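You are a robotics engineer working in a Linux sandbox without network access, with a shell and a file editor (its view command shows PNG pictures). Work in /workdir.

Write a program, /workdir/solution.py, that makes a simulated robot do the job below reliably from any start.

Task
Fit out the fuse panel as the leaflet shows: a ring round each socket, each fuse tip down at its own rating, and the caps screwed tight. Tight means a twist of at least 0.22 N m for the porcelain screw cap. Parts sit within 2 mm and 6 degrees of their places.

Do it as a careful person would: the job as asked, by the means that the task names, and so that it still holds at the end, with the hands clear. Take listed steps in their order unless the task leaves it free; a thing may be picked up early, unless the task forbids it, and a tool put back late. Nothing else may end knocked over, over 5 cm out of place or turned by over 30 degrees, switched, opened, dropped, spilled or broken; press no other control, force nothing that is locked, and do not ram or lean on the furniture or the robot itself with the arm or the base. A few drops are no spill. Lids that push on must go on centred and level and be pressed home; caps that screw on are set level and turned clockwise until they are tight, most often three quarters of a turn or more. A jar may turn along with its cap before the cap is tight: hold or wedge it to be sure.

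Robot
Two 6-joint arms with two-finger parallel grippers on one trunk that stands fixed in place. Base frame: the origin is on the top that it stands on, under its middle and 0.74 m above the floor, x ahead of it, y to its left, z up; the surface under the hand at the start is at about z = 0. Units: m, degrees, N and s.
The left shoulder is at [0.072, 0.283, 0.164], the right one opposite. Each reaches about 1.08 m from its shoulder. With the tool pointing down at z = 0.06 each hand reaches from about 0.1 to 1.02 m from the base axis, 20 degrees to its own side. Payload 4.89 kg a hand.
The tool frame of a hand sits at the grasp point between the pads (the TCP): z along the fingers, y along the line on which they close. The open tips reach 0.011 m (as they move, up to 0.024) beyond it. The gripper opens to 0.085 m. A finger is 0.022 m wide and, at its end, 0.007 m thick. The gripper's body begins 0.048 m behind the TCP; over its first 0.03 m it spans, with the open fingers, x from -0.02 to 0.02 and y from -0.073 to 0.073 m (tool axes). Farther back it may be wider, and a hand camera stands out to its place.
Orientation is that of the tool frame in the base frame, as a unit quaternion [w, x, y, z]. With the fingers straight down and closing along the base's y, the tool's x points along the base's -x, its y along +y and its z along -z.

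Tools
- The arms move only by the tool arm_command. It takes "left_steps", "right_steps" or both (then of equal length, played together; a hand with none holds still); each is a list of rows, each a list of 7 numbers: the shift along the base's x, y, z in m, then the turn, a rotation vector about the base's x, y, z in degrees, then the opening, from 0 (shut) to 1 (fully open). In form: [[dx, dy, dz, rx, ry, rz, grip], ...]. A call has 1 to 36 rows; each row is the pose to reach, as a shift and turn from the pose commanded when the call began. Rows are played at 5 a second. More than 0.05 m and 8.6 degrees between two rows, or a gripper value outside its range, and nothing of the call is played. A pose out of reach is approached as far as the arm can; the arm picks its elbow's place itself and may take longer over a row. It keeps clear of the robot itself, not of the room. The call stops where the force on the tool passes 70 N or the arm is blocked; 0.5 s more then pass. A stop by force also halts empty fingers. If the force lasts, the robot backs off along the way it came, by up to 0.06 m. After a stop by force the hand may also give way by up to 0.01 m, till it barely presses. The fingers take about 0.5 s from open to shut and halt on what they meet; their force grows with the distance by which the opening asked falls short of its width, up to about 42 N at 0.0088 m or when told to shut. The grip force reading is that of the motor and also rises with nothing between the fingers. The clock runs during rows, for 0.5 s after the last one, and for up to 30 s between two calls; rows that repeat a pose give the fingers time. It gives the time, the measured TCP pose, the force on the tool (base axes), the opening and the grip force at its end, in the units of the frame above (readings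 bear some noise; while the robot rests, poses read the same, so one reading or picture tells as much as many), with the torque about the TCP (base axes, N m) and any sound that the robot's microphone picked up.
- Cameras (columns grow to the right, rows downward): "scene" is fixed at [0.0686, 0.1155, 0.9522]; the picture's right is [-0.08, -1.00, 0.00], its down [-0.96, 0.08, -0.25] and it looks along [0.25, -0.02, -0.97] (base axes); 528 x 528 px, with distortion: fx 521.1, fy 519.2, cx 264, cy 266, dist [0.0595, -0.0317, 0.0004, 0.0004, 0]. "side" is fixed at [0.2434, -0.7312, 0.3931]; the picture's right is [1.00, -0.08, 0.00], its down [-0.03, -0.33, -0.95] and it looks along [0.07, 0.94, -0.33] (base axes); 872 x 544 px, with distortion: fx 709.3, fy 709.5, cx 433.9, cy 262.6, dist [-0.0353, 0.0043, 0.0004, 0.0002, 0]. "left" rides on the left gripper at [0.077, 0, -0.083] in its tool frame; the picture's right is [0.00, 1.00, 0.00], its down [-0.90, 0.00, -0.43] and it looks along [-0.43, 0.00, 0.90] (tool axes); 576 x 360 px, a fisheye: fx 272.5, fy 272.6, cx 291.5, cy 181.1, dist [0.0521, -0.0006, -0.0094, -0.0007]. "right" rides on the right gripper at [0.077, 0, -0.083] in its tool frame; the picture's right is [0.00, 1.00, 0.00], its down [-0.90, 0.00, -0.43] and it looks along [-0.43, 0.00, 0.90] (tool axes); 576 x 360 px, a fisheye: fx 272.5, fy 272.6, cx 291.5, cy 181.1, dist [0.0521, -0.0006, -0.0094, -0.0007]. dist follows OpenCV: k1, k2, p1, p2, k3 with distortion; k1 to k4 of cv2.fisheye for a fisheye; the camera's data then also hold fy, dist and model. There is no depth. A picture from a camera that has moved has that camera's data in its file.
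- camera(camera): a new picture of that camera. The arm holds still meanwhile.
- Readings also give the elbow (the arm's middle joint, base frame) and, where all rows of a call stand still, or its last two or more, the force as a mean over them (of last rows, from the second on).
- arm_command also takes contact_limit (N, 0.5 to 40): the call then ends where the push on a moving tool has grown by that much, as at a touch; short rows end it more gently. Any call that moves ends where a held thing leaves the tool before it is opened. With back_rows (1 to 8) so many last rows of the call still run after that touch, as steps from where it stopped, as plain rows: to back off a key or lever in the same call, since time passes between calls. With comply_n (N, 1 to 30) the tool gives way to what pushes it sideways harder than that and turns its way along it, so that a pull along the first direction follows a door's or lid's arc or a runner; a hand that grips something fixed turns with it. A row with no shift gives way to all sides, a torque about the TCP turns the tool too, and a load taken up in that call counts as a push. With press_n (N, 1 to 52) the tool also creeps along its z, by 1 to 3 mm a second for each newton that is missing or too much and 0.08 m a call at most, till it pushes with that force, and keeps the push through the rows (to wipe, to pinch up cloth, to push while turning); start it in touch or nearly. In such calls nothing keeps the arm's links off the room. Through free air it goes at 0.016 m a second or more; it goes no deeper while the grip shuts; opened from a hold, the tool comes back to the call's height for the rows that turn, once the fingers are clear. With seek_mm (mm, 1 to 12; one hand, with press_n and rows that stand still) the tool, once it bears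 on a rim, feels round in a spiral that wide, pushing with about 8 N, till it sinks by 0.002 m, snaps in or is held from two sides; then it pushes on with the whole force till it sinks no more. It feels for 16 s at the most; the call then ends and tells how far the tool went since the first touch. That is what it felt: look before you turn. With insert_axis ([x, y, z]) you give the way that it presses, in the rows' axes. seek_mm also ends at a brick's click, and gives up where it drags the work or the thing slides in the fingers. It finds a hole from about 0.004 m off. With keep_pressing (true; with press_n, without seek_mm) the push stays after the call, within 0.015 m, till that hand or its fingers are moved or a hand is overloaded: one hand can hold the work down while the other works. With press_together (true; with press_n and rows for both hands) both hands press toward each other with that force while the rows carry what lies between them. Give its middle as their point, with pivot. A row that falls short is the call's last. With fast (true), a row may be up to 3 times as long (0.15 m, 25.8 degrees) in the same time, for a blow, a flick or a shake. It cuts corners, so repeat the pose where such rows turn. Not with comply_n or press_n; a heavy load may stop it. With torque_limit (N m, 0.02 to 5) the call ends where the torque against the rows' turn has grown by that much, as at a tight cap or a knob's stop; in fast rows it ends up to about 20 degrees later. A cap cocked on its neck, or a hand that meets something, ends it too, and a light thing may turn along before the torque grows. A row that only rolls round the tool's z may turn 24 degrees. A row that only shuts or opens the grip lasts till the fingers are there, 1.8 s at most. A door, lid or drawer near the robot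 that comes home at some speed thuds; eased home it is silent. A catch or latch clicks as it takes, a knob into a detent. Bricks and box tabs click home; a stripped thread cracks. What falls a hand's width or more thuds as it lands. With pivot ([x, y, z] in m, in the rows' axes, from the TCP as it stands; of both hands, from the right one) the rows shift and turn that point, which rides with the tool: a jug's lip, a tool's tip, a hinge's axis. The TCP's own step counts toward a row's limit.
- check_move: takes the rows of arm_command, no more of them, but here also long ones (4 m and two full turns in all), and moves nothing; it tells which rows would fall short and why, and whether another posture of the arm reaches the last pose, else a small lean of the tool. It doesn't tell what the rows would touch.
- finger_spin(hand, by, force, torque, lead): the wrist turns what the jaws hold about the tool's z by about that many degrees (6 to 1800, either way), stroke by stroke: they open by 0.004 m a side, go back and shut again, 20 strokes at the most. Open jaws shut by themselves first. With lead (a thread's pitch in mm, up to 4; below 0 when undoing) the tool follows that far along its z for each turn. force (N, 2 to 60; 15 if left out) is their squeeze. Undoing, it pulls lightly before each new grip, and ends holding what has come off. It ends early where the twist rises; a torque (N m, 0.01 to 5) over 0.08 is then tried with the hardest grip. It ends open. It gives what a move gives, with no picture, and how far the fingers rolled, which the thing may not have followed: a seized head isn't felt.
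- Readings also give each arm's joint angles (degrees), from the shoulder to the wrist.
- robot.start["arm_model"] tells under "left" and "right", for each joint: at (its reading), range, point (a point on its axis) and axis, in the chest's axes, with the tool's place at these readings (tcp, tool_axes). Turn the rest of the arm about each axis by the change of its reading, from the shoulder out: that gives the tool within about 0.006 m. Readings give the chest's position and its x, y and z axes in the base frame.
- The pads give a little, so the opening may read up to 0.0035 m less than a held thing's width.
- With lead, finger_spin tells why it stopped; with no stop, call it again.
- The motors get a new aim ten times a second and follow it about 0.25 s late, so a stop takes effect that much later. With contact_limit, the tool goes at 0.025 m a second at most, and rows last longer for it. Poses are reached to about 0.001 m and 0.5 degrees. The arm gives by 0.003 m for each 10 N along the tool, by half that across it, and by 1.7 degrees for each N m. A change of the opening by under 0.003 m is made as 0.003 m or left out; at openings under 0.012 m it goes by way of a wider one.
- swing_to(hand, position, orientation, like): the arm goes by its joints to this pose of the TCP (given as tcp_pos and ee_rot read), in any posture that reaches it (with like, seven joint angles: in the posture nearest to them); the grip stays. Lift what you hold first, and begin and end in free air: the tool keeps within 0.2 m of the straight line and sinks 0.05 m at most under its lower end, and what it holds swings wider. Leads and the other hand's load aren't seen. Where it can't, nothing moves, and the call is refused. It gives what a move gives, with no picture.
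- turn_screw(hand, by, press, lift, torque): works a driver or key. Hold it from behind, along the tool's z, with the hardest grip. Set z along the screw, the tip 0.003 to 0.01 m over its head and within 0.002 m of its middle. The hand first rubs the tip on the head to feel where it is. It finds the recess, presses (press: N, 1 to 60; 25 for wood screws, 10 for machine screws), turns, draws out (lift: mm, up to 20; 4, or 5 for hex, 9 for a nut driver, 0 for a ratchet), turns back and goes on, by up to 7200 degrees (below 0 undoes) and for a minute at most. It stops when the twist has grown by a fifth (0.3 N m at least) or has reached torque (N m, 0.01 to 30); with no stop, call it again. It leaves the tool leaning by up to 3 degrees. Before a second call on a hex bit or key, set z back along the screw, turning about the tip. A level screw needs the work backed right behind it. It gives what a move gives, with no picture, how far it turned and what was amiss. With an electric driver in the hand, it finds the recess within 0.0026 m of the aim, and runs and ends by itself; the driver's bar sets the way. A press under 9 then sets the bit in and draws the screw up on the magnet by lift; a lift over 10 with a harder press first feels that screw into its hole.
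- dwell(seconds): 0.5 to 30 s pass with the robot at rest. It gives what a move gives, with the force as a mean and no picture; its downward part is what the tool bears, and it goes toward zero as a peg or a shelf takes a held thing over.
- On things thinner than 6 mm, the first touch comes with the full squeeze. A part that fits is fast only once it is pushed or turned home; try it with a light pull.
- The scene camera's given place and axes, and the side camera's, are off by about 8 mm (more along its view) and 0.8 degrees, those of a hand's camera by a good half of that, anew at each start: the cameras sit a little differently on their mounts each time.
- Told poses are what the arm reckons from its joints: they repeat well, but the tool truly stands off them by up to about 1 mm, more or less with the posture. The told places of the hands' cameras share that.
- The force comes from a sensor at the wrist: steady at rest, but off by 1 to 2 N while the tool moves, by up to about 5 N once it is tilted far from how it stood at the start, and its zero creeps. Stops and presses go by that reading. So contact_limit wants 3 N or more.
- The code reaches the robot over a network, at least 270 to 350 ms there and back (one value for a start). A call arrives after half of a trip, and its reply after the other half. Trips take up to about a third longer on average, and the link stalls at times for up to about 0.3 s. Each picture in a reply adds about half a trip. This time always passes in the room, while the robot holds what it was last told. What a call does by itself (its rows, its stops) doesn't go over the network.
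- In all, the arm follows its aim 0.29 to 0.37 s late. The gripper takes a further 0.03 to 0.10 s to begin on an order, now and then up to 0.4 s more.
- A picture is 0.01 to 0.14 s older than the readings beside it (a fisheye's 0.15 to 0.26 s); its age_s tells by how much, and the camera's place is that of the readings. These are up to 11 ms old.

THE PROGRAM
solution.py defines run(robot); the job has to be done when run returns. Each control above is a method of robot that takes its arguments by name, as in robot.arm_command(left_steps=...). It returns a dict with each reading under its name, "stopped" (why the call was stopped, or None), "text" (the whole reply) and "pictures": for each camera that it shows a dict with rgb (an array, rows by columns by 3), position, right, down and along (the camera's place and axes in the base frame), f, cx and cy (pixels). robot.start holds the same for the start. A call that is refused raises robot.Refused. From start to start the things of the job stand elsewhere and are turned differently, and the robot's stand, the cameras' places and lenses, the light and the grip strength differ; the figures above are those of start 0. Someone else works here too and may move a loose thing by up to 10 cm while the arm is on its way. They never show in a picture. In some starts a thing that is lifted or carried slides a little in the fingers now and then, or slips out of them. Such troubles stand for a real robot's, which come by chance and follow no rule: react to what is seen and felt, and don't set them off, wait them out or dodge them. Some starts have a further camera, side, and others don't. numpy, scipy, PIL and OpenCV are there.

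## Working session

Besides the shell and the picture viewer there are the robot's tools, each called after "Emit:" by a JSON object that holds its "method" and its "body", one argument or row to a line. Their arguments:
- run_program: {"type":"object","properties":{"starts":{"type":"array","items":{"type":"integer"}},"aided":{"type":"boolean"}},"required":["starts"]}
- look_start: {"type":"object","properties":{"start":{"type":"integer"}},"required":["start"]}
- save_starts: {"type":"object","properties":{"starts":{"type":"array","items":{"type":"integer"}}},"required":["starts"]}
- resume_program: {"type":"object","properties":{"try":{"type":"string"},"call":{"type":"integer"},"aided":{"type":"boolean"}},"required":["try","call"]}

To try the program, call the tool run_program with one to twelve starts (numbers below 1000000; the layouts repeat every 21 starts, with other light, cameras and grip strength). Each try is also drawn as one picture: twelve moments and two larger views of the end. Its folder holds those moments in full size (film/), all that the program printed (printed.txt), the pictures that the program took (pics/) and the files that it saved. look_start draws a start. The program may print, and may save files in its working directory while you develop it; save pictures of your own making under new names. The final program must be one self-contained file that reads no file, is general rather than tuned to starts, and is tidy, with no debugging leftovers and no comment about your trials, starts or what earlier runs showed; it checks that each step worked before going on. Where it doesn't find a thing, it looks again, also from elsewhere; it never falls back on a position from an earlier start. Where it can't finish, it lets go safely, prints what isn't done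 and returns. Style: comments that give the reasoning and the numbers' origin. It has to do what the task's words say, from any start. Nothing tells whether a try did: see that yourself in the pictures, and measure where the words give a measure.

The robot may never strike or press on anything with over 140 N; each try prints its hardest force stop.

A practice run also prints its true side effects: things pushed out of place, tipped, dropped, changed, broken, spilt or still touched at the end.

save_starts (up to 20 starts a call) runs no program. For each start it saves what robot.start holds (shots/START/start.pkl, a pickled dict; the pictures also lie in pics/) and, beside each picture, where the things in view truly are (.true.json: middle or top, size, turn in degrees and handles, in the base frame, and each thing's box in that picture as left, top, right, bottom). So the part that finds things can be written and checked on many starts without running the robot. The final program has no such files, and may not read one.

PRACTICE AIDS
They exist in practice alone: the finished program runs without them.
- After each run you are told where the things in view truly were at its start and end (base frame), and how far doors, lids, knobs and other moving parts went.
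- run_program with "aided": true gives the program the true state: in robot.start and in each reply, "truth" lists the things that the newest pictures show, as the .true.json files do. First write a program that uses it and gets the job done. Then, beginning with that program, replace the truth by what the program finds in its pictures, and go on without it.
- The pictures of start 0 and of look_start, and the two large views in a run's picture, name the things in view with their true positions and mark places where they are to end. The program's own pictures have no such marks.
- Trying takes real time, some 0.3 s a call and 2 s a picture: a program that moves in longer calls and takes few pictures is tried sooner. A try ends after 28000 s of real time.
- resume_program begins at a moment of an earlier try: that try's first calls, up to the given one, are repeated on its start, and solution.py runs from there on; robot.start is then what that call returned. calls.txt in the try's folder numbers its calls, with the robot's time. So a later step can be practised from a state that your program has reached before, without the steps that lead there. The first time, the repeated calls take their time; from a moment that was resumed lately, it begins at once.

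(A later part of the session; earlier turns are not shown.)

View /workdir/runs/020_start3/film.png

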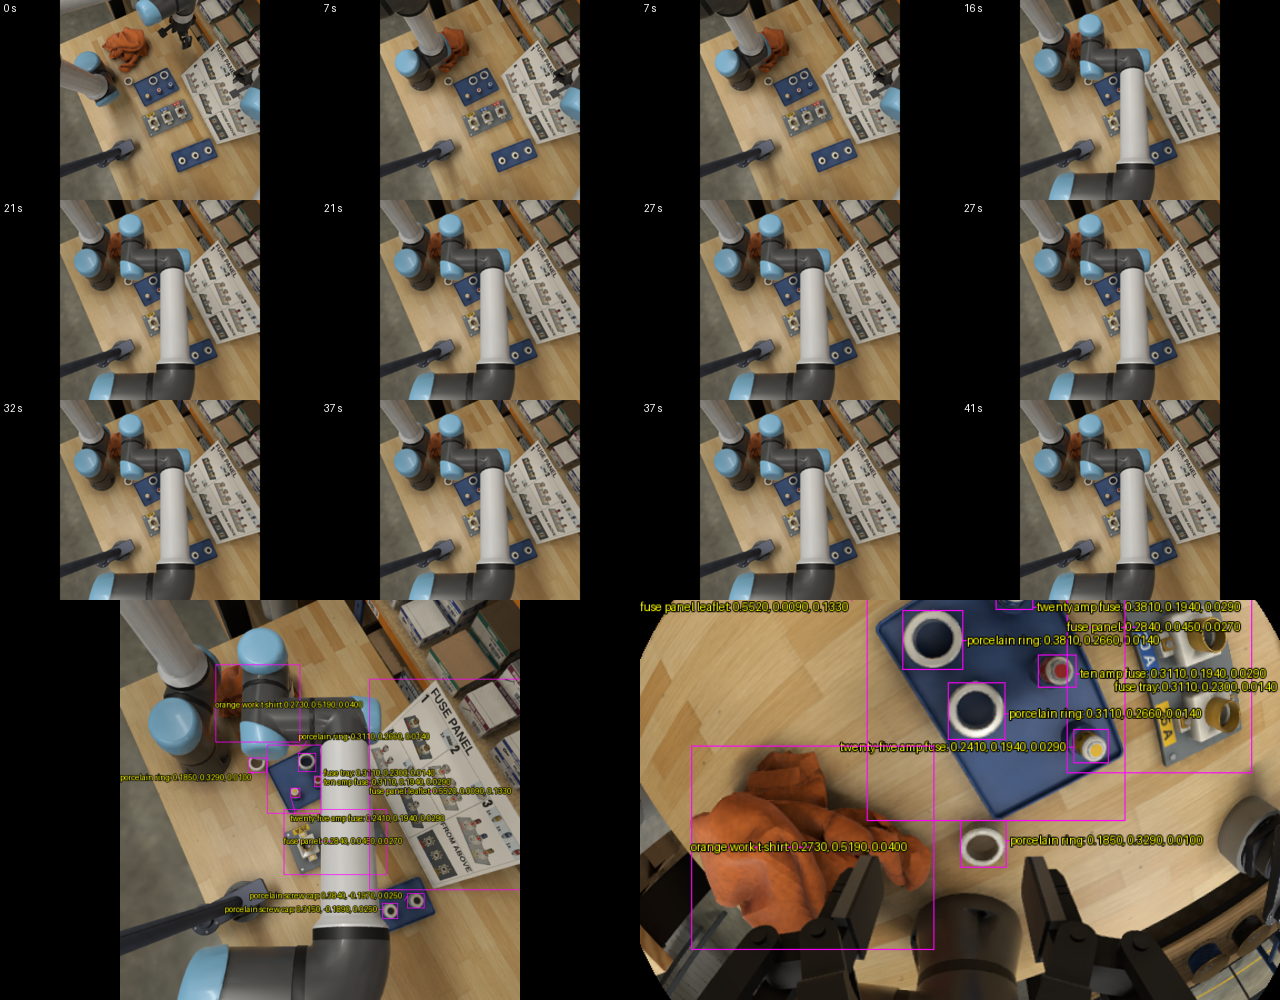

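```bash
cd /workdir && ls dev && wc -l dev/p*.py && cat dev/build.sh && cat dev/p1_vision.py
```

```text
build.sh
cal.pkl
cal.py
cam0.py
collect.py
cons.py
draw.py
ds.py
lib0.py
mkdrop.py
mkheld.py
p1_vision.py
p1b_fallen.py
p2_hand.py
p3_job.py
parts.py
rl.py
see.py
sheet.py
sum.py
t_fall.py
t_vis.py
wrap.py
x_drop.py
x_reach.py
x_slip.py
  538 dev/p1_vision.py
  190 dev/p1b_fallen.py
  141 dev/p2_hand.py
  544 dev/p3_job.py
   55 dev/parts.py
 1468 total
#!/bin/bash
# build.sh [dev [extra.py]]
cd /workdir; cat dev/p1_vision.py dev/p1b_fallen.py dev/p2_hand.py dev/p3_job.py > solution.py
if [ "$1" = dev ]; then cat dev/wrap.py $2 >> solution.py; fi
python -m py_compile solution.py
"""Fit out the fuse panel in the leaflet's order: three rings, three fuses, three caps.

All finding is done with the hand cameras. One arm works at a time while the other is
folded away: an arm can't reach down close to its own base, so parts are fetched by the
arm of the far side. Lengths are in m. Angles of the hand are in degrees, those inside
the picture fits in radians.
"""
import copy
import functools
from dataclasses import dataclass

import cv2
import numpy as np
from scipy.ndimage import binary_dilation
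from scipy.spatial.transform import Rotation

UP = np.array([0., 0., 1.])
DOWN = np.diag([-1., 1., -1.])  # the tool's axes with the fingers down, closing along y

# The panel as measured in close pictures, in its own frame: x along the row of sockets,
# the labels on the -y side, z from the bench up.
PLATE, PLATE_Z, PLATE_FOOT = np.array([.125, .060]), .009, .0035  # half size, upper and lower edge
SOCKET_X = np.array([-.078, 0., .078])
LABEL, LABEL_Y, LABEL_Z = np.array([.023, .008]), -.0498, .010
BLOCK_Z = .032                     # top of the porcelain block, on which the ring rests
SLEEVE_R, SLEEVE_Z = .0158, .054   # the threaded brass sleeve
TRAY_FLOOR, TRAY_RIM = .004, .011
RATINGS = {'red': '10 A', 'blue': '20 A', 'yellow': '25 A'}  # same colour on label and fuse


@dataclass(frozen=True)
class Kind:
    name: str
    radius: float
    height: float
    opening: float  # 6 to 9 mm of room on either side of the part
    tips: float     # how far the fingertips reach beyond the TCP when they hold it
    depth: float    # how far down the part's side the fingertips go
    seat: float     # height of the part's top once it is set in its socket
    home: float     # and at the end: a cap comes down three turns of its thread

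    @property
    def width(self):
        return 2 * self.radius


RING = Kind('ring', .024, .020, .060, .0216, .014, .052, .052)
FUSE = Kind('fuse', .0107, .050, .040, .0245, .018, .066, .066)
CAP = Kind('cap', .0174, .042, .050, .0234, .024, .093, .084)
PITCH = .003


@dataclass(eq=False)
class Part:
    kind: Kind
    top: np.ndarray     # middle of its top face
    colour: str = None  # of a fuse
    by_tray: bool = False


class Trouble(Exception):
    """A step went wrong; it may be worth another try."""


# ------------------------------------------------------------------ pictures

def turn(rotvec):
    return Rotation.from_rotvec(rotvec).as_matrix()


def apart(a, b):
    return float(np.hypot(a[0] - b[0], a[1] - b[1]))


def picture_axes(picture):
    u, _, v = np.linalg.svd(np.array([picture[k] for k in ('right', 'down', 'along')], float).T)
    return u @ v


class View:
    """A hand camera's picture and the pose that it was taken from.

    The camera's place is worked out from the TCP, so that it is rigid with the fingers;
    its told place wanders by a millimetre against them with the arm's posture. `nominal`
    is the camera's told pose in the tool frame, `mount` the shift and turn from that.
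    """

    def __init__(self, picture, tcp, gap, nominal, mount):
        self.rgb = cv2.GaussianBlur(picture['rgb'].astype(np.float32), (0, 0), .6)
        self.f = np.array([picture['f'], picture.get('fy', picture['f'])])
        self.c = np.array([picture['cx'], picture['cy']])
        self.bend = [*picture['dist'][3::-1], 1]
        self.tcp, self.gap = tcp, gap
        self.told_axes = picture_axes(picture)
        self.tool = self.told_axes @ nominal[1].T
        self.told_place = tcp + self.tool @ nominal[0]
        self.set_mount(mount)

    def set_mount(self, mount):
        self.mount = np.array(mount)
        self.place = self.told_place + self.told_axes @ mount[:3]
        self.axes = self.told_axes @ turn(mount[3:])

    def in_hand(self):
        """The same view in the hand's frame: from the TCP, with z up when the fingers point down."""
        view, frame = copy.copy(self), self.tool @ DOWN
        view.told_place, view.told_axes = (self.told_place - self.tcp) @ frame, frame.T @ self.told_axes
        view.tcp, view.tool = np.zeros(3), DOWN
        view.set_mount(self.mount)
        return view

    def project(self, points):
        q = (points - self.place) @ self.axes
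        r = np.hypot(q[..., 0], q[..., 1]) + 1e-12
        angle = np.arctan2(r, q[..., 2])
        bent = angle * np.polyval(self.bend, np.minimum(angle, 1.3) ** 2)
        return q[..., :2] * (bent / r)[..., None] * self.f + self.c

    def sees(self, points):
        """Which points lie within the fisheye's circle and aren't hidden by the gripper."""
        uv = self.project(points)
        seen = (uv > 3).all(-1) & (uv < np.array(self.rgb.shape[1::-1]) - 4).all(-1)
        seen &= np.linalg.norm((uv - self.c) / self.f, axis=-1) < 1.08
        eye = (self.place - self.tcp) @ self.tool
        ray = (points - self.place) @ self.tool
        for face in (.013, -.013):  # the fingers' front and back; they thicken toward the body
            share = (face - eye[0]) / np.minimum(ray[..., 0], -1e-9)
            hit = eye + ray * share[..., None]
            out, z = np.abs(hit[..., 1]) - self.gap / 2, hit[..., 2]
            finger = (z < .027) & (out > -.002) & (out < .012 + 1.2 * np.maximum(0, .005 - z))
            seen &= ~((share < 1) & (finger | (z < -.035)))
        return seen

    def slant(self, points):
        """Degrees between the line of sight and the vertical."""
        ray = points - self.place
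        return np.degrees(np.arctan2(np.hypot(ray[..., 0], ray[..., 1]), -ray[..., 2]))

    def colours(self, points):
        """The colours at those of the points that are in sight."""
        return sample(self.rgb, self.project(points)[None])[0][self.sees(points)]

    def from_above(self, z, step):
        """The picture redrawn on the level plane at z: colours, where they count, and the points."""
        height = self.place[2] - z
        middle = self.place + .3 * height * self.axes[:, 2]
        span = np.arange(-1.3 * height, 1.3 * height, step)
        x, y = np.meshgrid(middle[0] + span, middle[1] + span)
        points = np.stack([x, y, np.full_like(x, z)], -1)
        return sample(self.rgb, self.project(points)), self.sees(points), points


def sample(image, uv):
    uv = uv.astype(np.float32)
    return cv2.remap(image, uv[..., 0], uv[..., 1], cv2.INTER_LINEAR, borderMode=cv2.BORDER_REPLICATE)


def chroma(rgb):
    """Under 0.2 on porcelain, steel and the plate, 0.3 to 0.8 on wood, trays, brass and labels."""
    return (rgb.max(-1) - rgb.min(-1)) / (rgb.max(-1) + 12)


def paleness(rgb):
    """High only where it is bright and colourless; a logarithm, so exposure drops out of differences."""
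    return .3 * np.log(np.maximum(2 * rgb.min(-1) - rgb.max(-1), 0) + 40)


def is_blue(rgb):
    return (rgb[..., 2] > 1.25 * rgb[..., 0]) & (rgb[..., 2] > rgb[..., 1])


def colour_name(colours):
    """Red, blue or yellow, going by the more vivid half of the colours (the rest may be lettering)."""
    if len(colours) == 0:
        return None
    r, g, b = np.median(colours[np.argsort(-chroma(colours))[:len(colours) // 2 + 1]], 0)
    return 'blue' if b > max(r, g) else 'red' if g - b < .35 * (r - b) else 'yellow'


# ------------------------------------------------------------------ fitting outlines

def circle(r, z, n=48, middle=(0, 0)):
    """Points of an edge, and their outward directions."""
    a = np.arange(n) * 2 * np.pi / n
    out = np.stack([np.cos(a), np.sin(a), np.zeros(n)], -1)
    return out * r + [*middle, z], out


def arc(r, z, side, width=.45):
    """The piece of a circle on the camera's side of the hand (side 1) or on the far one (-1)."""
    points, out = circle(r, z, 64)
    keep = -side * out[:, 0] > width
    return points[keep], out[keep]


def box(half, z, step, middle=(0, 0)):
    points, outs = [], []
    for axis in (0, 1):
        along = np.linspace(-1, 1, int(2 * half[1 - axis] / step)) * (half[1 - axis] - step * .7)
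        for side in (-1, 1):
            out = np.zeros((len(along), 3))
            out[:, axis] = side
            points.append(out * half[axis] + [*middle, z] + np.outer(along, np.eye(3)[1 - axis]))
            outs.append(out)
    return np.vstack(points), np.vstack(outs)


def hole(edge):
    return edge[0], -edge[1]


def silhouette(edge, foot, eye):
    """Where an upright wall faces the eye, its outline is its foot and not its top."""
    points, out = edge[0].copy(), edge[1]
    points[((eye - points) * out).sum(1) > 0, 2] = foot
    return points, out


def outline(*edges):
    """Rows of point, outward direction, sign of the step in the picture going out, and group."""
    return np.vstack([np.column_stack([*edge, np.tile([sign, group], (len(edge[0]), 1))])
                      for edge, sign, group in edges])


def panel_outline(eye, sleeves):
    edges = [(silhouette(box(PLATE, PLATE_Z, .006), PLATE_FOOT, eye), 1, 0)]
    for x in SOCKET_X:
        edges.append((box(LABEL, LABEL_Z, .003, (x, LABEL_Y)), -1, 1))
        if sleeves:
            edges.append((silhouette(circle(SLEEVE_R, SLEEVE_Z, 32, (x, 0)), BLOCK_Z, eye), -1, 2))
    rows = outline(*edges)
    # Leave out what the sockets hide: each is a stack of boxes (height, half sizes).
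    points, hidden = rows[:, :3], np.zeros(len(rows), bool)
    for z, hx, hy in ((.018, .014, .041), (.020, .026, .026), (.032, .026, .026), (.053, .023, .023)):
        q = points + (eye - points) * ((z - points[:, 2]) / (eye[2] - points[:, 2]))[:, None]
        hidden |= (np.abs(q[:, :1] - SOCKET_X).min(1) < hx) & (np.abs(q[:, 1]) < hy)
    return rows[~hidden | (rows[:, 7] == 2)]


# Edges of each part, from the middle of its top, as measured in close pictures: the ring's
# top face, the fuse's coloured disc, the cap's brass bezel round its window.
TOP_EDGES = {
    RING: outline((circle(.0240, -.0008), -1, 0), (hole(circle(.0163, -.0002)), -1, 0)),
    FUSE: outline((circle(.0053, 0, 32), -1, 0)),
    CAP: outline((hole(circle(.0086, 0, 32)), -1, 0)),
}
# In the hand, lower edges show how a part leans: the ring's silhouette, the fuse's band.
HELD_EDGES = {
    RING: outline((arc(.0240, -.018, 1), 0, 0), (hole(arc(.0165, -.0005, 1)), 0, 0),
                  (hole(arc(.0165, -.0182, -1, .75)), 0, 0), (arc(.0233, -.0006, -1), 0, 0)),
    FUSE: outline((circle(.0053, 0, 32), -1, 0), (hole(arc(.0106, -.0069, 1)), -1, 0),
                  (arc(.0106, -.0240, 1), -1, 0)),
    CAP: outline((circle(.0068, -.0011, 32), 0, 0), (arc(.0156, -.0004, 1), 0, 0),
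                 (arc(.0156, -.0004, -1), 0, 0), (arc(.0165, -.0288, 1, .6), 0, 0)),
}


def find_edges(channel, uv, normal, sign, reach):
    """For each point: how many pixels along its normal the steepest step lies, and whether there is one."""
    steps = np.arange(-reach - 1, reach + 1.01, .25)
    line = uv[:, None] + normal[:, None] * steps[:, None]
    along = (normal[:, ::-1] * [1, -1])[:, None]
    profile = sum(sample(channel, line + k * along) for k in (-1, 0, 1)) / 3
    slope = profile[:, 8:] - profile[:, :-8]
    # A picture with all three colours stands for edges that may step either way.
    slope = 2 * np.linalg.norm(slope, axis=2) if slope.ndim == 3 else slope * sign[:, None]
    best, peak = slope.argmax(1), slope.max(1)
    near = np.abs(np.arange(slope.shape[1]) - best[:, None]) <= 5
    weight = np.maximum(slope - .7 * peak[:, None], 0) * near + 1e-12
    found = (peak > .03) & (best > 0) & (best < slope.shape[1] - 1)
    return (weight * steps[4:-4]).sum(1) / weight.sum(1), found


def align(views, channels, edges, pose, leeway, reaches, mount_leeway=(0,) * 6):
    """Lay an outline onto the edges in the pictures by robust least squares.

    `edges(eye)` gives the outline for an eye in the thing's frame. `pose` (place and rotation
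    vector) and the camera's mount move within their leeway. Blur makes bright or vivid things
    look larger, so each group of edges may also swell by about 0.7 px. The search narrows
    through `reaches` (px). Returns the pose and the share of the outline that sits on an edge:
    that of the edges facing x or of those facing y, whichever is less, as both have to fit.
    """
    start = np.concatenate([pose, views[0].mount, np.zeros(3)])
    leeway = np.concatenate([leeway, mount_leeway, np.full(3, .7)])
    free = np.flatnonzero(leeway)
    x = start.copy()

    def pixels(x, view, points):
        view.set_mount(x[6:12])
        return view.project(points @ turn(x[3:6]).T + x[:3])

    share = 0.
    for reach in reaches:
        rates, misses, facing, total = [], [], [], np.zeros(2)
        for view, channel in zip(views, channels):
            view.set_mount(x[6:12])
            rows = edges((view.place - x[:3]) @ turn(x[3:6]))
            rows = rows[view.sees(rows[:, :3] @ turn(x[3:6]).T + x[:3])]
            if len(rows) < 12:
                continue
            points, out, group = rows[:, :3], rows[:, 3:6], 12 + rows[:, 7].astype(int)
            uv = pixels(x, view, points)
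            normal = (pixels(x, view, points + 1e-4 * np.cross(UP, out)) - uv)[:, ::-1] * [1, -1]
            normal *= np.sign(((pixels(x, view, points + 1e-4 * out) - uv) * normal).sum(1))[:, None]
            normal /= np.linalg.norm(normal, axis=1, keepdims=True) + 1e-12
            miss, found = find_edges(channel, uv + normal * x[group, None], normal, rows[:, 6], reach)
            rate = np.zeros((len(rows), len(x)))
            rate[np.arange(len(rows)), group] = 1
            for k in free[free < 12]:
                rate[:, k] = ((pixels(x + 1e-5 * np.eye(len(x))[k], view, points) - uv) * normal).sum(1) / 1e-5
            rates.append(rate[found][:, free])
            misses.append(miss[found])
            facing.append(out[found, :2] ** 2)
            total += (out[:, :2] ** 2).sum(0)
        if total.min() < 2:
            share = 0.
            break
        rate, miss, step = np.vstack(rates), np.concatenate(misses), np.zeros(len(free))
        for scale in np.geomspace(reach, max(.4, reach / 6), 6):
            weight = 1 / (1 + ((rate @ step - miss) / scale) ** 2) ** 2
            step = np.linalg.solve(rate.T @ (rate * weight[:, None]) + np.diag(leeway[free] ** -2.),
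                                   rate.T @ (weight * miss) - (x - start)[free] / leeway[free] ** 2)
        x[free] += step
        share = (np.vstack(facing)[np.abs(rate @ step - miss) < .7].sum(0) / total).min()
    for view in views:
        view.set_mount(x[6:12])
    return x[:6], share


# ------------------------------------------------------------------ the panel

class Panel:
    def __init__(self, pose):
        self.pose = pose
        self.yaw = np.degrees(pose[5])

    def point(self, local):
        return np.asarray(local) @ turn(self.pose[3:]).T + self.pose[:3]

    def socket(self, index, z=0.):
        return self.point([SOCKET_X[index], 0, z])

    def label(self, index, views, vivid=0.):
        """A label's colour; None unless a quarter of it, between the lettering, is that vivid."""
        spots = self.point(box(LABEL * .7, LABEL_Z, .002, (SOCKET_X[index], LABEL_Y))[0])
        colours = np.vstack([view.colours(spots) for view in views])
        return colour_name(colours) if len(colours) > 10 and np.percentile(chroma(colours), 75) > vivid else None

    def hides(self, view, point):
        """Whether the line of sight to a point runs through a socket or what stands in it."""
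        return any(apart(point + (view.place - point) * (z - point[2]) / (view.place[2] - point[2]),
                         self.socket(i)) < .022
                   for i in range(3) for z in (SLEEVE_Z, FUSE.seat, CAP.home, CAP.seat))

    def covers(self, point):
        """Whether a point lies over a socket, its terminals or its label."""
        x, y, _ = (point - self.pose[:3]) @ turn(self.pose[3:])
        return np.abs(x - SOCKET_X).min() < .027 and -PLATE[1] < y < .041

    def channel(self, view):
        """Chroma with the plate's own grey as white point, which takes out the colour cast."""
        grey = view.colours(self.point(box(PLATE - [.009, .007], PLATE_Z, .005)[0]))
        grey = np.median(grey[np.argsort(chroma(grey))[:len(grey) // 2]], 0) + 1 if len(grey) > 10 else np.ones(3)
        return chroma(view.rgb * (grey.mean() / grey).astype(np.float32))

    def fitted(self, views, reaches, sleeves=False, mount_leeway=(0,) * 6):
        """The panel as the views show it, starting from this one, or None."""
        pose, share = align(views, [self.channel(view) for view in views],
                            lambda eye: panel_outline(eye, sleeves), self.pose,
                            [.02, .02, 0, 0, 0, .1], reaches, mount_leeway)
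        return Panel(pose) if share > .42 else None  # a true fit has 0.5 to 0.9


def spot_panel(view):
    """Rough place of the panel: a grey border with colour all round it and three labels in it."""
    step = .0025
    rgb, seen, points = view.from_above(PLATE_Z, step)
    vivid = ((np.clip(cv2.GaussianBlur(chroma(rgb), (0, 0), .7), .1, .45) - .28) * seen).astype(np.float32)
    x, y = np.meshgrid(*[np.arange(-60, 61) * step] * 2)
    best, pose = .1, None  # a panel in full view scores about 0.23
    for yaw in np.radians(np.arange(0, 360, 3)):
        u, v = x * np.cos(yaw) + y * np.sin(yaw), y * np.cos(yaw) - x * np.sin(yaw)
        beyond = np.maximum(np.abs(u) - PLATE[0], np.abs(v) - PLATE[1])
        label = (np.abs(u[..., None] - SOCKET_X).min(-1) < LABEL[0]) & (np.abs(v - LABEL_Y) < LABEL[1])
        border, bench = (-.02 < beyond) & (beyond < 0) & ~label, (0 < beyond) & (beyond < .012)
        pattern = .4 * label / label.sum() + .6 * bench / bench.sum() - border / border.sum()
        score = cv2.filter2D(vivid, -1, pattern.astype(np.float32), borderType=cv2.BORDER_CONSTANT)
        at = np.unravel_index(score.argmax(), score.shape)
        if score[at] > best:
            best, pose = score[at], np.array([*points[at][:2], 0, 0, 0, yaw])
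    return None if pose is None else Panel(pose)


# ------------------------------------------------------------------ the parts

def likeness(kind, rgb, step):
    """How much each spot of a picture from above looks like the middle of such a part's top."""
    def around(image, r):
        return np.stack([cv2.warpAffine(image, np.float32([[1, 0, dx], [0, 1, dy]]), image.shape[::-1],
                                        borderMode=cv2.BORDER_REPLICATE)
                         for dx, dy, _ in circle(r / step, 0, 12)[0]])

    def all_round(contrast, count):  # the weakest of the twelve directions count
        return np.sort(contrast, 0)[:count].mean(0)

    if kind is FUSE:  # a coloured disc in a steel rim
        vivid = chroma(rgb)
        return all_round(around(vivid, .0025) - around(vivid, .008), 4)
    pale = paleness(rgb)
    if kind is RING:  # a pale band, with less pale inside and outside
        top = around(pale, .020)
        return 2 * np.minimum(all_round(top - around(pale, .0135), 6), all_round(top - around(pale, .0275), 6))
    top, window = around(pale, .012), np.minimum(around(pale, .004), around(pale, .0078))
    return 1.5 * np.minimum(all_round(top - window, 4), 2 * all_round(top - around(pale, .021), 6))


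def peaks(score, least):
    return (score > least) & (score == cv2.dilate(score, np.ones((15, 15))))


def ground(view, point, r):
    """The colours on a circle round a point, down on the bench."""
    return view.colours(circle(r, TRAY_FLOOR, middle=point[:2])[0])


def on_bench(view, kind, point):
    """Whether there is wood or a tray round a point, unlike round the drawings in the leaflet."""
    close = ground(view, point, kind.radius + .008)
    return len(close) >= 16 and np.mean(chroma(close) > .2) > .4


def by_tray(view, point):
    """Whether a tray may be under the open fingers there."""
    return is_blue(ground(view, point, .043)).sum() > 1


def fit_top(view, kind, top, reaches=(4, 2.5, 2), height_leeway=0):
    """The middle of an upright part's top near the given one, or None."""
    channel = chroma(view.rgb) if kind is FUSE else paleness(view.rgb)
    pose, share = align([view], [channel], lambda eye: TOP_EDGES[kind], [*top, 0, 0, 0],
                        [.005, .005, height_leeway, 0, 0, 0], reaches)
    return pose[:3] if share > (.5 if kind is RING else .7) else None


def face_colours(view, top, r):
    return view.colours(top + np.vstack([circle(r, 0, 12)[0], circle(r / 2, 0, 6)[0]]))


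def examine(view, kind, top):
    """The part at a likely spot, or None if it is something else, such as a drawing in the leaflet."""
    if not on_bench(view, kind, top):
        return None
    close = ground(view, top, kind.radius + .008)
    on_tray = is_blue(close).sum() > .6 * (chroma(close) > .2).sum()
    z = kind.height + TRAY_FLOOR * on_tray
    top = fit_top(view, kind, top + (view.place - top) * (z - top[2]) / (view.place[2] - top[2]))
    face = () if top is None else face_colours(view, top, .003)
    if len(face) == 0:
        return None
    vivid = np.median(chroma(face)) > .35
    if (kind is FUSE and not vivid) or (kind is CAP and vivid):
        return None
    return Part(kind, top, colour_name(face) if kind is FUSE else None, on_tray or by_tray(view, top))


def find_parts(view, panel):
    """The loose parts that stand upright in a view."""
    step, parts = .0015, []
    for kind in (RING, FUSE, CAP):
        rgb, seen, points = view.from_above(kind.height + TRAY_FLOOR, step)
        score = likeness(kind, rgb, step) * (seen & (view.slant(points) < 50))
        # True parts score 0.3 to 0.5, by the factors in likeness().
        for top in points[peaks(score, .18)]:
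            part = None if panel.hides(view, top) else examine(view, kind, top)
            if part and all(apart(part.top, other.top) > .015 for other in parts):
                parts.append(part)
    return parts


def find_held(view, kind, grasp):
    """Where a held part is: its top (x, y, z) in the hand's frame and its lean about y; or None.

    Depth and lean are measured to about 1 mm and 2 degrees, the place across the line of
    sight to 0.3 mm. So what was measured at the grasp stands unless the picture is clearly
    against it. If the part isn't near there, all ways that it can slide on the pads are tried.
    """
    view, rows = view.in_hand(), HELD_EDGES[kind]
    channel = chroma(view.rgb) if kind is FUSE else .3 * np.log(view.rgb + 20)

    def fit(guess):
        pose, share = align([view], [channel], lambda eye: rows, [*guess[:3], 0, np.radians(guess[3]), 0],
                            [.003, .0005, .003, 0, .1, 0], (3, 2, 2))
        return share, np.array([pose[0], 0, pose[2], np.degrees(pose[4])])

    def unmoved(pose):
        sight = (grasp[:3] - view.place) / np.linalg.norm(grasp[:3] - view.place)
        shift = pose[:3] - grasp[:3]
        return (np.linalg.norm(np.cross(shift, sight)) < .001 and abs(shift @ sight) < .003
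                and abs(pose[3] - grasp[3]) < (5 if kind is CAP else 3))

    share, pose = fit(grasp)
    if share > .55 and unmoved(pose):
        return grasp
    shifts = np.array([[x, 0, z] for x in np.arange(-.015, .0151, .0006) for z in np.arange(-.014, .0081, .002)])
    guesses = []
    for lean in grasp[3] + np.arange(-36, 37, 3):
        tilt = turn([0, np.radians(lean), 0]).T
        outer, inner = (sample(channel, view.project((rows[:, :3] + k * rows[:, 3:6]) @ tilt + grasp[:3]
                                                     + shifts[:, None])) for k in (.0005, -.0005))
        step = (outer - inner) * rows[:, 6] if kind is FUSE else 2 * np.linalg.norm(outer - inner, axis=2)
        score = np.minimum(step, .15).mean(1)
        guesses.append((score.max(), [*(grasp[:3] + shifts[score.argmax()]), lean]))
    fits = [(share, pose)] + [fit(guess) for _, guess in sorted(guesses, reverse=True)[:5]]
    share, pose = max(fits, key=lambda f: f[0])
    if share < .5:
        return None
    return grasp if unmoved(pose) else pose


def ring_is_seated(view, socket):
    """A seated ring hides the sleeve's near wall, yet leaves the brass inside it in sight."""
    out = circle(1, 0, 36)[0]
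    near = out[out @ (view.place - socket) > .65 * apart(view.place, socket)]
    wall, inside, top = (view.colours(socket + spots + z * UP) for spots, z in
                         ((near * .0155, .040), (near * -.0135, .049), (out * .0205, RING.seat)))
    return (min(len(wall), len(inside), len(top)) > 3 and np.median(chroma(wall)) < .33
            and np.median(chroma(inside)) > .38 and np.mean(chroma(top) < .33) > .8)


def stands_at(view, kind, top, colour=None):
    """Whether a part's top is at the given place.

    The camera looks at it from about 35 degrees, so one that sits too high shows off centre too.
    """
    seen = fit_top(view, kind, top, (6, 3, 2))
    if seen is None or apart(seen, top) > .002:
        return False
    return colour is None or colour_name(face_colours(view, seen, .003)) == colour
```

```bash
cd /workdir && cat dev/p1b_fallen.py dev/p2_hand.py
```

```text
# ------------------------------------------------------------------ parts that have fallen

# Each part as a turned body: depths below its top, and its radius there.
PROFILES = {
    RING: ([0, .02], [.024, .024]),
    FUSE: ([0, .002, .003, .037, .042, .05], [.007, .007, .0107, .0107, .006, .006]),
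    CAP: ([0, .002, .029, .0291, .042], [.0156, .0174, .0174, .0132, .0132]),
}
# What a line of sight may meet. COLOUR is the fuse's band and disc, or the cap's brass thread.
UNSURE, PORCELAIN, COLOUR, GREY, BESIDE = range(5)


@functools.cache
def surface(kind):
    """What a grid of rays meets of a part, for an eye 0, 5, ... 180 degrees off its axis.

    Gives points from the part's middle (x toward the eye, z along the axis) and the stuff there.
    """
    step = kind.radius / 5
    grid = np.stack(np.meshgrid(np.arange(-.03, .0301, step), (np.arange(12) - 5.5) * step,
                                np.arange(.03, -.03, -.001), indexing='ij'), -1)
    points, stuffs = [], []
    for angle in np.radians(np.arange(0, 181, 5)):
        rays = grid @ turn([0, angle, 0]).T
        r, depth = np.hypot(rays[..., 0], rays[..., 1]), kind.height / 2 - rays[..., 2]
        stuff = np.full(r.shape, PORCELAIN)
        if kind is RING:
            stuff[(.002 < depth) & (depth < .018)] = GREY  # its walls lie in shadow
        if kind is FUSE:
            stuff[(depth < .002) | (depth > .042)] = GREY
            stuff[((.007 < depth) & (depth < .024)) | ((depth < .002) & (r < .0053))] = COLOUR
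        if kind is CAP:
            stuff[(depth > .029) & (r < .0132)] = COLOUR
            stuff[(depth < .002) & (r < .0086)] = UNSURE
        solid = (r < np.interp(depth, *PROFILES[kind], left=0, right=0)) & (r > .0163 * (kind is RING))
        hit = solid.any(2)
        first = (*np.indices(hit.shape), np.where(hit, solid.argmax(2), 30))
        points.append(rays[first].reshape(-1, 3))
        stuffs.append(np.where(hit, stuff[first], BESIDE * binary_dilation(hit)).ravel())
    return np.array(points), np.array(stuffs)


def evidence(view, colour):
    """For each stuff, a picture of how much each pixel looks like it, from about -1 to 1."""
    def ramp(value, middle, width):
        return np.clip((value - middle) / width, -1, 1)

    def background(image, size):
        return cv2.medianBlur((image * 100).astype(np.uint8), size) / np.float32(100)

    r, g, b = np.moveaxis(view.rgb, -1, 0)
    pale = paleness(view.rgb)
    pale = np.minimum(ramp(pale - background(pale, 101), .08, .08), ramp(chroma(view.rgb), .36, -.1))
    pale = cv2.morphologyEx(pale, cv2.MORPH_OPEN, np.ones((3, 3)))  # blue blurs into wood as a pale line
    # The bench's wood has up to 0.3 of the one ratio and 0.35 of the other; brass has 0.45, yellow 0.6.
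    red, golden = ramp((r - g) / (r + 12), .45, .1), ramp((g - b) / (g + 12), .5 if colour else .39, .1)
    hue = {'red': red, 'blue': ramp((b - r) / (b + 12), .15, .15)}.get(colour, np.minimum(golden, -red))
    hue = cv2.morphologyEx(hue, cv2.MORPH_CLOSE, np.ones((5, 5)))  # over the lettering
    hue -= background(hue + 1, 61) / 2  # blue tells nothing on a blue tray
    maps = 0 * r, pale, hue, ramp(chroma(view.rgb), .22, -.1) / 2, -(pale + 1) / 2
    return [cv2.GaussianBlur(image, (0, 0), 1) for image in maps]


def rest_height(kind, axes):
    """How high a part's middle is over its lowest point."""
    depth, radius = np.array(PROFILES[kind])
    return (np.outer(axes[:, 2], depth - kind.height / 2) + np.outer(np.hypot(axes[:, 0], axes[:, 1]), radius)).max(1)


class Finder:
    """Looks for a part in any pose by holding its model against the pictures.

    A pose is the part's middle and its axis, from foot to top.
    """

    def __init__(self, kind, colour, views):
        self.kind, self.views = kind, views
        self.maps = [evidence(view, colour) for view in views]
        self.random = np.random.default_rng(0)

    def agreement(self, middles, axes):
        """For each pose, the evidence summed over the rays, and its mean for each stuff."""
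        points, stuffs = surface(self.kind)
        sums, counts = np.zeros((2, 5, len(middles)))
        for view, maps in zip(self.views, self.maps):
            sight = view.place - middles
            sight /= np.linalg.norm(sight, axis=1, keepdims=True)
            side = np.cross(axes, sight)
            side /= np.linalg.norm(side, axis=1, keepdims=True) + 1e-12
            row = np.rint(np.degrees(np.arccos(np.clip((axes * sight).sum(1), -1, 1))) / 5).astype(int)
            uv = view.project(middles[:, None] + points[row] @ np.stack([np.cross(side, axes), side, axes], 1))
            for stuff in (PORCELAIN, COLOUR, GREY, BESIDE):
                sums[stuff] += (sample(maps[stuff], uv) * (stuffs[row] == stuff)).sum(1)
                counts[stuff] += (stuffs[row] == stuff).sum(1)
        doubt = 10 * len(self.views)  # a stuff that few rays meet tells little either way
        return sums.sum(0), (sums + doubt * np.array([[0], [.5], [.5], [0], [0]])) / (counts + doubt)

    def settle(self, point, rounds):
        """The best pose near a point, by drawing poses ever closer round the best ones so far.

        Also gives its quality, which is 0.1 to 0.6 for a true part and mostly below 0 for other things.
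        """
        poses = np.hstack([point + self.random.normal(0, .007, (600, 3)), self.random.normal(0, 1, (600, 3))])
        for k in range(rounds):
            poses[:, 3:] /= np.linalg.norm(poses[:, 3:], axis=1, keepdims=True)
            # It rests on the bench, a tray, the plate or a collar; one picture can't tell which.
            rest = rest_height(self.kind, poses[:, 3:])
            poses[:, 2] = poses[:, 2].clip(rest, rest + (.02 if len(self.views) > 1 else TRAY_FLOOR))
            score, means = self.agreement(poses[:, :3], poses[:, 3:])
            order = np.argsort(-score)[:max(3, 24 - 3 * k)]
            best = poses[order]
            scatter = np.repeat([.004, .35], 3) * .72 ** k
            poses = np.vstack([best, best[np.arange(200) % len(best)] + self.random.normal(0, scatter, (200, 6))])
        _, porcelain, colour, _, beside = means[:, order[0]]
        quality = porcelain + 1.5 * beside - .2 if self.kind is RING else min(porcelain, colour) + beside / 2 + .1
        return best[0, :3], best[0, 3:], quality



def suspects(view, kind, colour, panel):
    """Places where a picture may show such a part in any pose, each with its quality."""
    def blur(image, scale):
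        return cv2.GaussianBlur(image.clip(0) * seen, (0, 0), scale * kind.radius / step)

    step, finder = .002, Finder(kind, colour, [view])
    _, seen, points = view.from_above(.02, step)
    pale, hue = (sample(finder.maps[0][stuff], view.project(points)) for stuff in (PORCELAIN, COLOUR))
    # A pale patch of the ring's size; for the others, porcelain right next to their own colour.
    score = (blur(pale, .7) - blur(pale, 1.8)) / 3 if kind is RING else blur(pale, .9) * blur(hue + .5, .9)
    poses = [finder.settle(spot, 6) for spot in points[peaks(score * (view.slant(points) < 50), .02)]]
    found = [(middle, quality) for middle, _, quality in poses if quality > 0]
    if kind is FUSE:  # in a collar, little but its top is to be seen
        rgb, seen, points = view.from_above(FUSE.height, step)
        found += [(top, .3) for top in points[peaks(likeness(FUSE, rgb, step) * seen, .15)]
                  if colour_name(face_colours(view, top, .002)) == colour and not panel.hides(view, top)]
    return [(spot, quality) for spot, quality in found if on_bench(view, kind, spot) and not panel.covers(spot)]


def likely_spots(views, kind, colour, panel, standing):
    """Where a fallen part may be, the likeliest first: a true one shows at the same place in several views."""
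    found = [(spot, quality) for view in views for spot, quality in suspects(view, kind, colour, panel)
             if all(apart(spot, part.top) > part.kind.radius + .005 for part in standing)]
    support = lambda entry: sum(quality for spot, quality in found if apart(spot, entry[0]) < .01)
    spots = []
    for spot, _ in sorted(found, key=support, reverse=True):
        if all(apart(spot, other) > .025 for other in spots):
            spots.append(spot)
    return spots


def leaning_fuse(views, colour, near):
    """Middle and axis of a fuse near a point whose coloured disc faces upward, or None.

    Its collar hides its foot, so it is found by its top: the disc and, 5 mm lower, the shoulder.
    """
    def edges(eye):
        return np.vstack([TOP_EDGES[FUSE], outline((silhouette(circle(.0105, -.003), -.0069, eye), 1, 1))])

    best, found = .45, None  # a true fit has 0.8 and more
    for view in views:
        rgb, seen, points = view.from_above(FUSE.height, .0015)
        score = likeness(FUSE, rgb, .0015) * seen * (np.linalg.norm((points - near)[..., :2], axis=-1) < .03)
        top = points[np.unravel_index(score.argmax(), score.shape)]
        pose, share = align(views, [chroma(v.rgb) for v in views], edges, [*top, 0, 0, 0],
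                            [.005, .005, .005, .4, .4, 0], (6, 4, 3, 2, 2))
        axis = turn(pose[3:]) @ UP
        if share > best and colour_name(face_colours(view, pose[:3], .003)) == colour:
            best, found = share, (pose[:3] - axis * FUSE.height / 2, axis)
    return found


def find_fallen(views, kind, colour, near):
    """Middle and axis of such a part near a point, from close views; None if there is none."""
    found = leaning_fuse(views, colour, near) if kind is FUSE else None
    if found:
        return found
    finder = Finder(kind, colour, views)
    middle, axis, quality = finder.settle(finder.settle(near, 4)[0], 12)
    if kind is RING and axis[2] < 0:
        axis = -axis  # it is the same either way up
    return (middle, axis) if quality > -.1 else None


def is_bare(view, points):
    """Whether all the points are in sight and on the bench's wood: not grey, blue, dark or bright orange."""
    rgb = view.colours(points)
    wood = (chroma(rgb) > .18) & ~is_blue(rgb) & (rgb[:, 1] > .62 * rgb[:, 0])
    return len(rgb) > .9 * len(points) and wood.all()


# ------------------------------------------------------------------ an arm

FULL_OPENING = .085
# Joint angles that lead from a ready pose over the bench to one high up beside the robot.
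FOLDING = ([-5, -15, 0, 90, 75, 90, 0], [-60, -10, 0, 65, 55, 90, 0],
           [-100, -5, 0, 50, 45, 90, 0], [-145, 0, 0, 45, 45, 90, 0])


def hand_frame(yaw, pitch):
    return Rotation.from_euler('ZY', [yaw, pitch], degrees=True).as_matrix()


def plain(values):
    return np.asarray(values, float).tolist()


class Hand:
    """One arm. A pose is x, y, z, yaw, pitch; yaw runs on past 180 as the wrist does."""

    def __init__(self, robot, side):
        self.robot, self.side = robot, side
        self.sign = 1 if side == 'left' else -1
        self.model, self.chest = robot.start['arm_model'][side], np.array(robot.start['chest position'])
        self.base = np.array(self.model['point'][0]) + self.chest  # on the first joint's axis
        self.posture = 'start'  # later 'folded' or 'ready'
        self.nominal = self.mount = None
        self.read(robot.start)
        self.opening = min(self.gap, FULL_OPENING)

    def read(self, reply, aim=None):
        """Take over a reply's readings.

        Rows count from the commanded pose, which is hit only to about half a millimetre each
        time. So that pose is tracked here and only eased toward the readings; a stop resets it.
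        """
        get = lambda name: reply[f'{self.side}_{name}']
        w, x, y, z = get('ee_rot')
        self.pos, self.tool = np.array(get('tcp_pos')), Rotation.from_quat([x, y, z, w]).as_matrix()
        self.force, self.moment, self.gap = np.array(get('ft_force')), np.array(get('moment')), get('finger_gap')
        self.stopped, self.text = reply['stopped'], reply['text']
        if aim is None or self.stopped or np.linalg.norm(aim[0] - self.pos) > .002:
            aim = self.pos, self.tool
        self.aim = aim[0] + .3 * (self.pos - aim[0])
        self.aim_tool = turn(.3 * Rotation.from_matrix(self.tool @ aim[1].T).as_rotvec()) @ aim[1]
        frame, joints = self.aim_tool @ DOWN, get('joint angles')
        rough = self.sign * (joints[6] - joints[0])
        self.yaw = rough + (np.degrees(np.arctan2(-frame[0, 1], frame[1, 1])) - rough + 180) % 360 - 180
        self.pitch = np.degrees(np.arctan2(-frame[2, 0], frame[2, 2]))

    def here(self, z=None):
        return np.array([*self.aim[:2], self.aim[2] if z is None else z, self.yaw, self.pitch])

    def heading(self, point):
        """The yaw at which the wrist is in the middle of its range; it stands 0.134 off the arm's plane."""
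        dx, dy = point[0] - self.base[0], point[1] - self.base[1]
        return np.degrees(np.arctan2(dy, dx) + self.sign * np.arcsin(.134 / max(.134, np.hypot(dx, dy))))

    def path(self, poses, step, angle):
        path, a = [], self.here()
        for b in np.array(poses, float):
            count = int(max(1, np.ceil(np.linalg.norm((b - a)[:3]) / step),
                            np.ceil(np.linalg.norm((b - a)[3:]) / angle)))
            path += [a + (b - a) * k / count for k in range(1, count + 1)]
            a = b
        return path

    def rows(self, path):
        rows, before = [], np.zeros(3)
        for pose in path:
            rotvec = Rotation.from_matrix(hand_frame(*pose[3:]) @ DOWN @ self.aim_tool.T).as_rotvec(degrees=True)
            if np.linalg.norm(rotvec) > 90:  # of the two ways round, keep to the one begun
                rotvec = min(rotvec, rotvec * (1 - 360 / np.linalg.norm(rotvec)),
                             key=lambda v: np.linalg.norm(v - before))
            rows.append([*(pose[:3] - self.aim), *rotvec, self.opening / FULL_OPENING])
            before = rotvec
        return rows

    def play(self, rows, **options):
        aim = self.aim + rows[-1][:3], turn(np.radians(rows[-1][3:6])) @ self.aim_tool
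        reply = self.robot.arm_command(**{self.side + '_steps': plain(rows)}, **options)
        self.read(reply, None if 'press_n' in options else aim)

    def reaches(self, *poses):
        rows = self.rows(self.path(poses, .3, 60))
        return 'every row' in self.robot.check_move(**{self.side + '_steps': plain(rows)})['text']

    def go(self, *poses, opening=None):
        """Move through free air, in rows a little under the allowed 0.05 m and 8.6 degrees."""
        self.opening = self.opening if opening is None else opening
        path = self.path(poses, .04, 7.5)
        path.append(path[-1])  # a still row, so that the arm has settled for the next picture
        for k in range(0, len(path), 36):
            self.play(self.rows(path[k:k + 36]))
            if self.stopped:
                raise Trouble(f'the {self.side} arm was stopped: {self.stopped}')
        if np.linalg.norm(self.pos - path[-1][:3]) > .004:
            raise Trouble(f'the {self.side} arm fell short of its aim')

    def feel(self, pose, force=4):
        """Move gently until a touch; the force reading wanders by 2 N on the move."""
        self.play(self.rows(self.path([pose], .005, 3))[:36], contact_limit=force)

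    def jaws(self, opening):
        self.opening = opening
        self.play([[0] * 6 + [opening / FULL_OPENING]])

    def holds(self, width):
        return self.opening == 0 and -.005 < self.gap - width < .003

    def swing(self, joints):
        """Go to these joint angles; the arm's model gives the tool's pose there."""
        place, tool = np.array(self.model['tcp']), np.array(self.model['tool_axes']).T
        for k in reversed(range(len(joints))):
            rotation = turn(np.array(self.model['axis'][k]) * np.radians(joints[k] - self.model['at'][k]))
            place = self.model['point'][k] + rotation @ (place - self.model['point'][k])
            tool = rotation @ tool
        x, y, z, w = Rotation.from_matrix(tool).as_quat()
        self.read(self.robot.swing_to(hand=self.side, position=plain(place + self.chest),
                                      orientation=plain([w, x, y, z]), like=plain(joints)))
        if self.stopped:
            raise Trouble(f'the {self.side} arm was stopped: {self.stopped}')

    def fold(self):
        if self.posture != 'folded':
            self.go(self.here(max(self.aim[2], .3)))
            for joints in FOLDING:
                self.swing(joints)
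            self.posture = 'folded'

    def unfold(self):
        for joints in {'start': FOLDING[:1], 'folded': FOLDING[-2::-1], 'ready': ()}[self.posture]:
            self.swing(joints)
        self.posture = 'ready'

    def look(self):
        picture = self.robot.camera(camera=self.side)['pictures'][self.side]
        if self.nominal is None:
            self.nominal = (picture['position'] - self.pos) @ self.tool, self.tool.T @ picture_axes(picture)
        return View(picture, self.pos, self.gap, self.nominal, np.zeros(6) if self.mount is None else self.mount)
```

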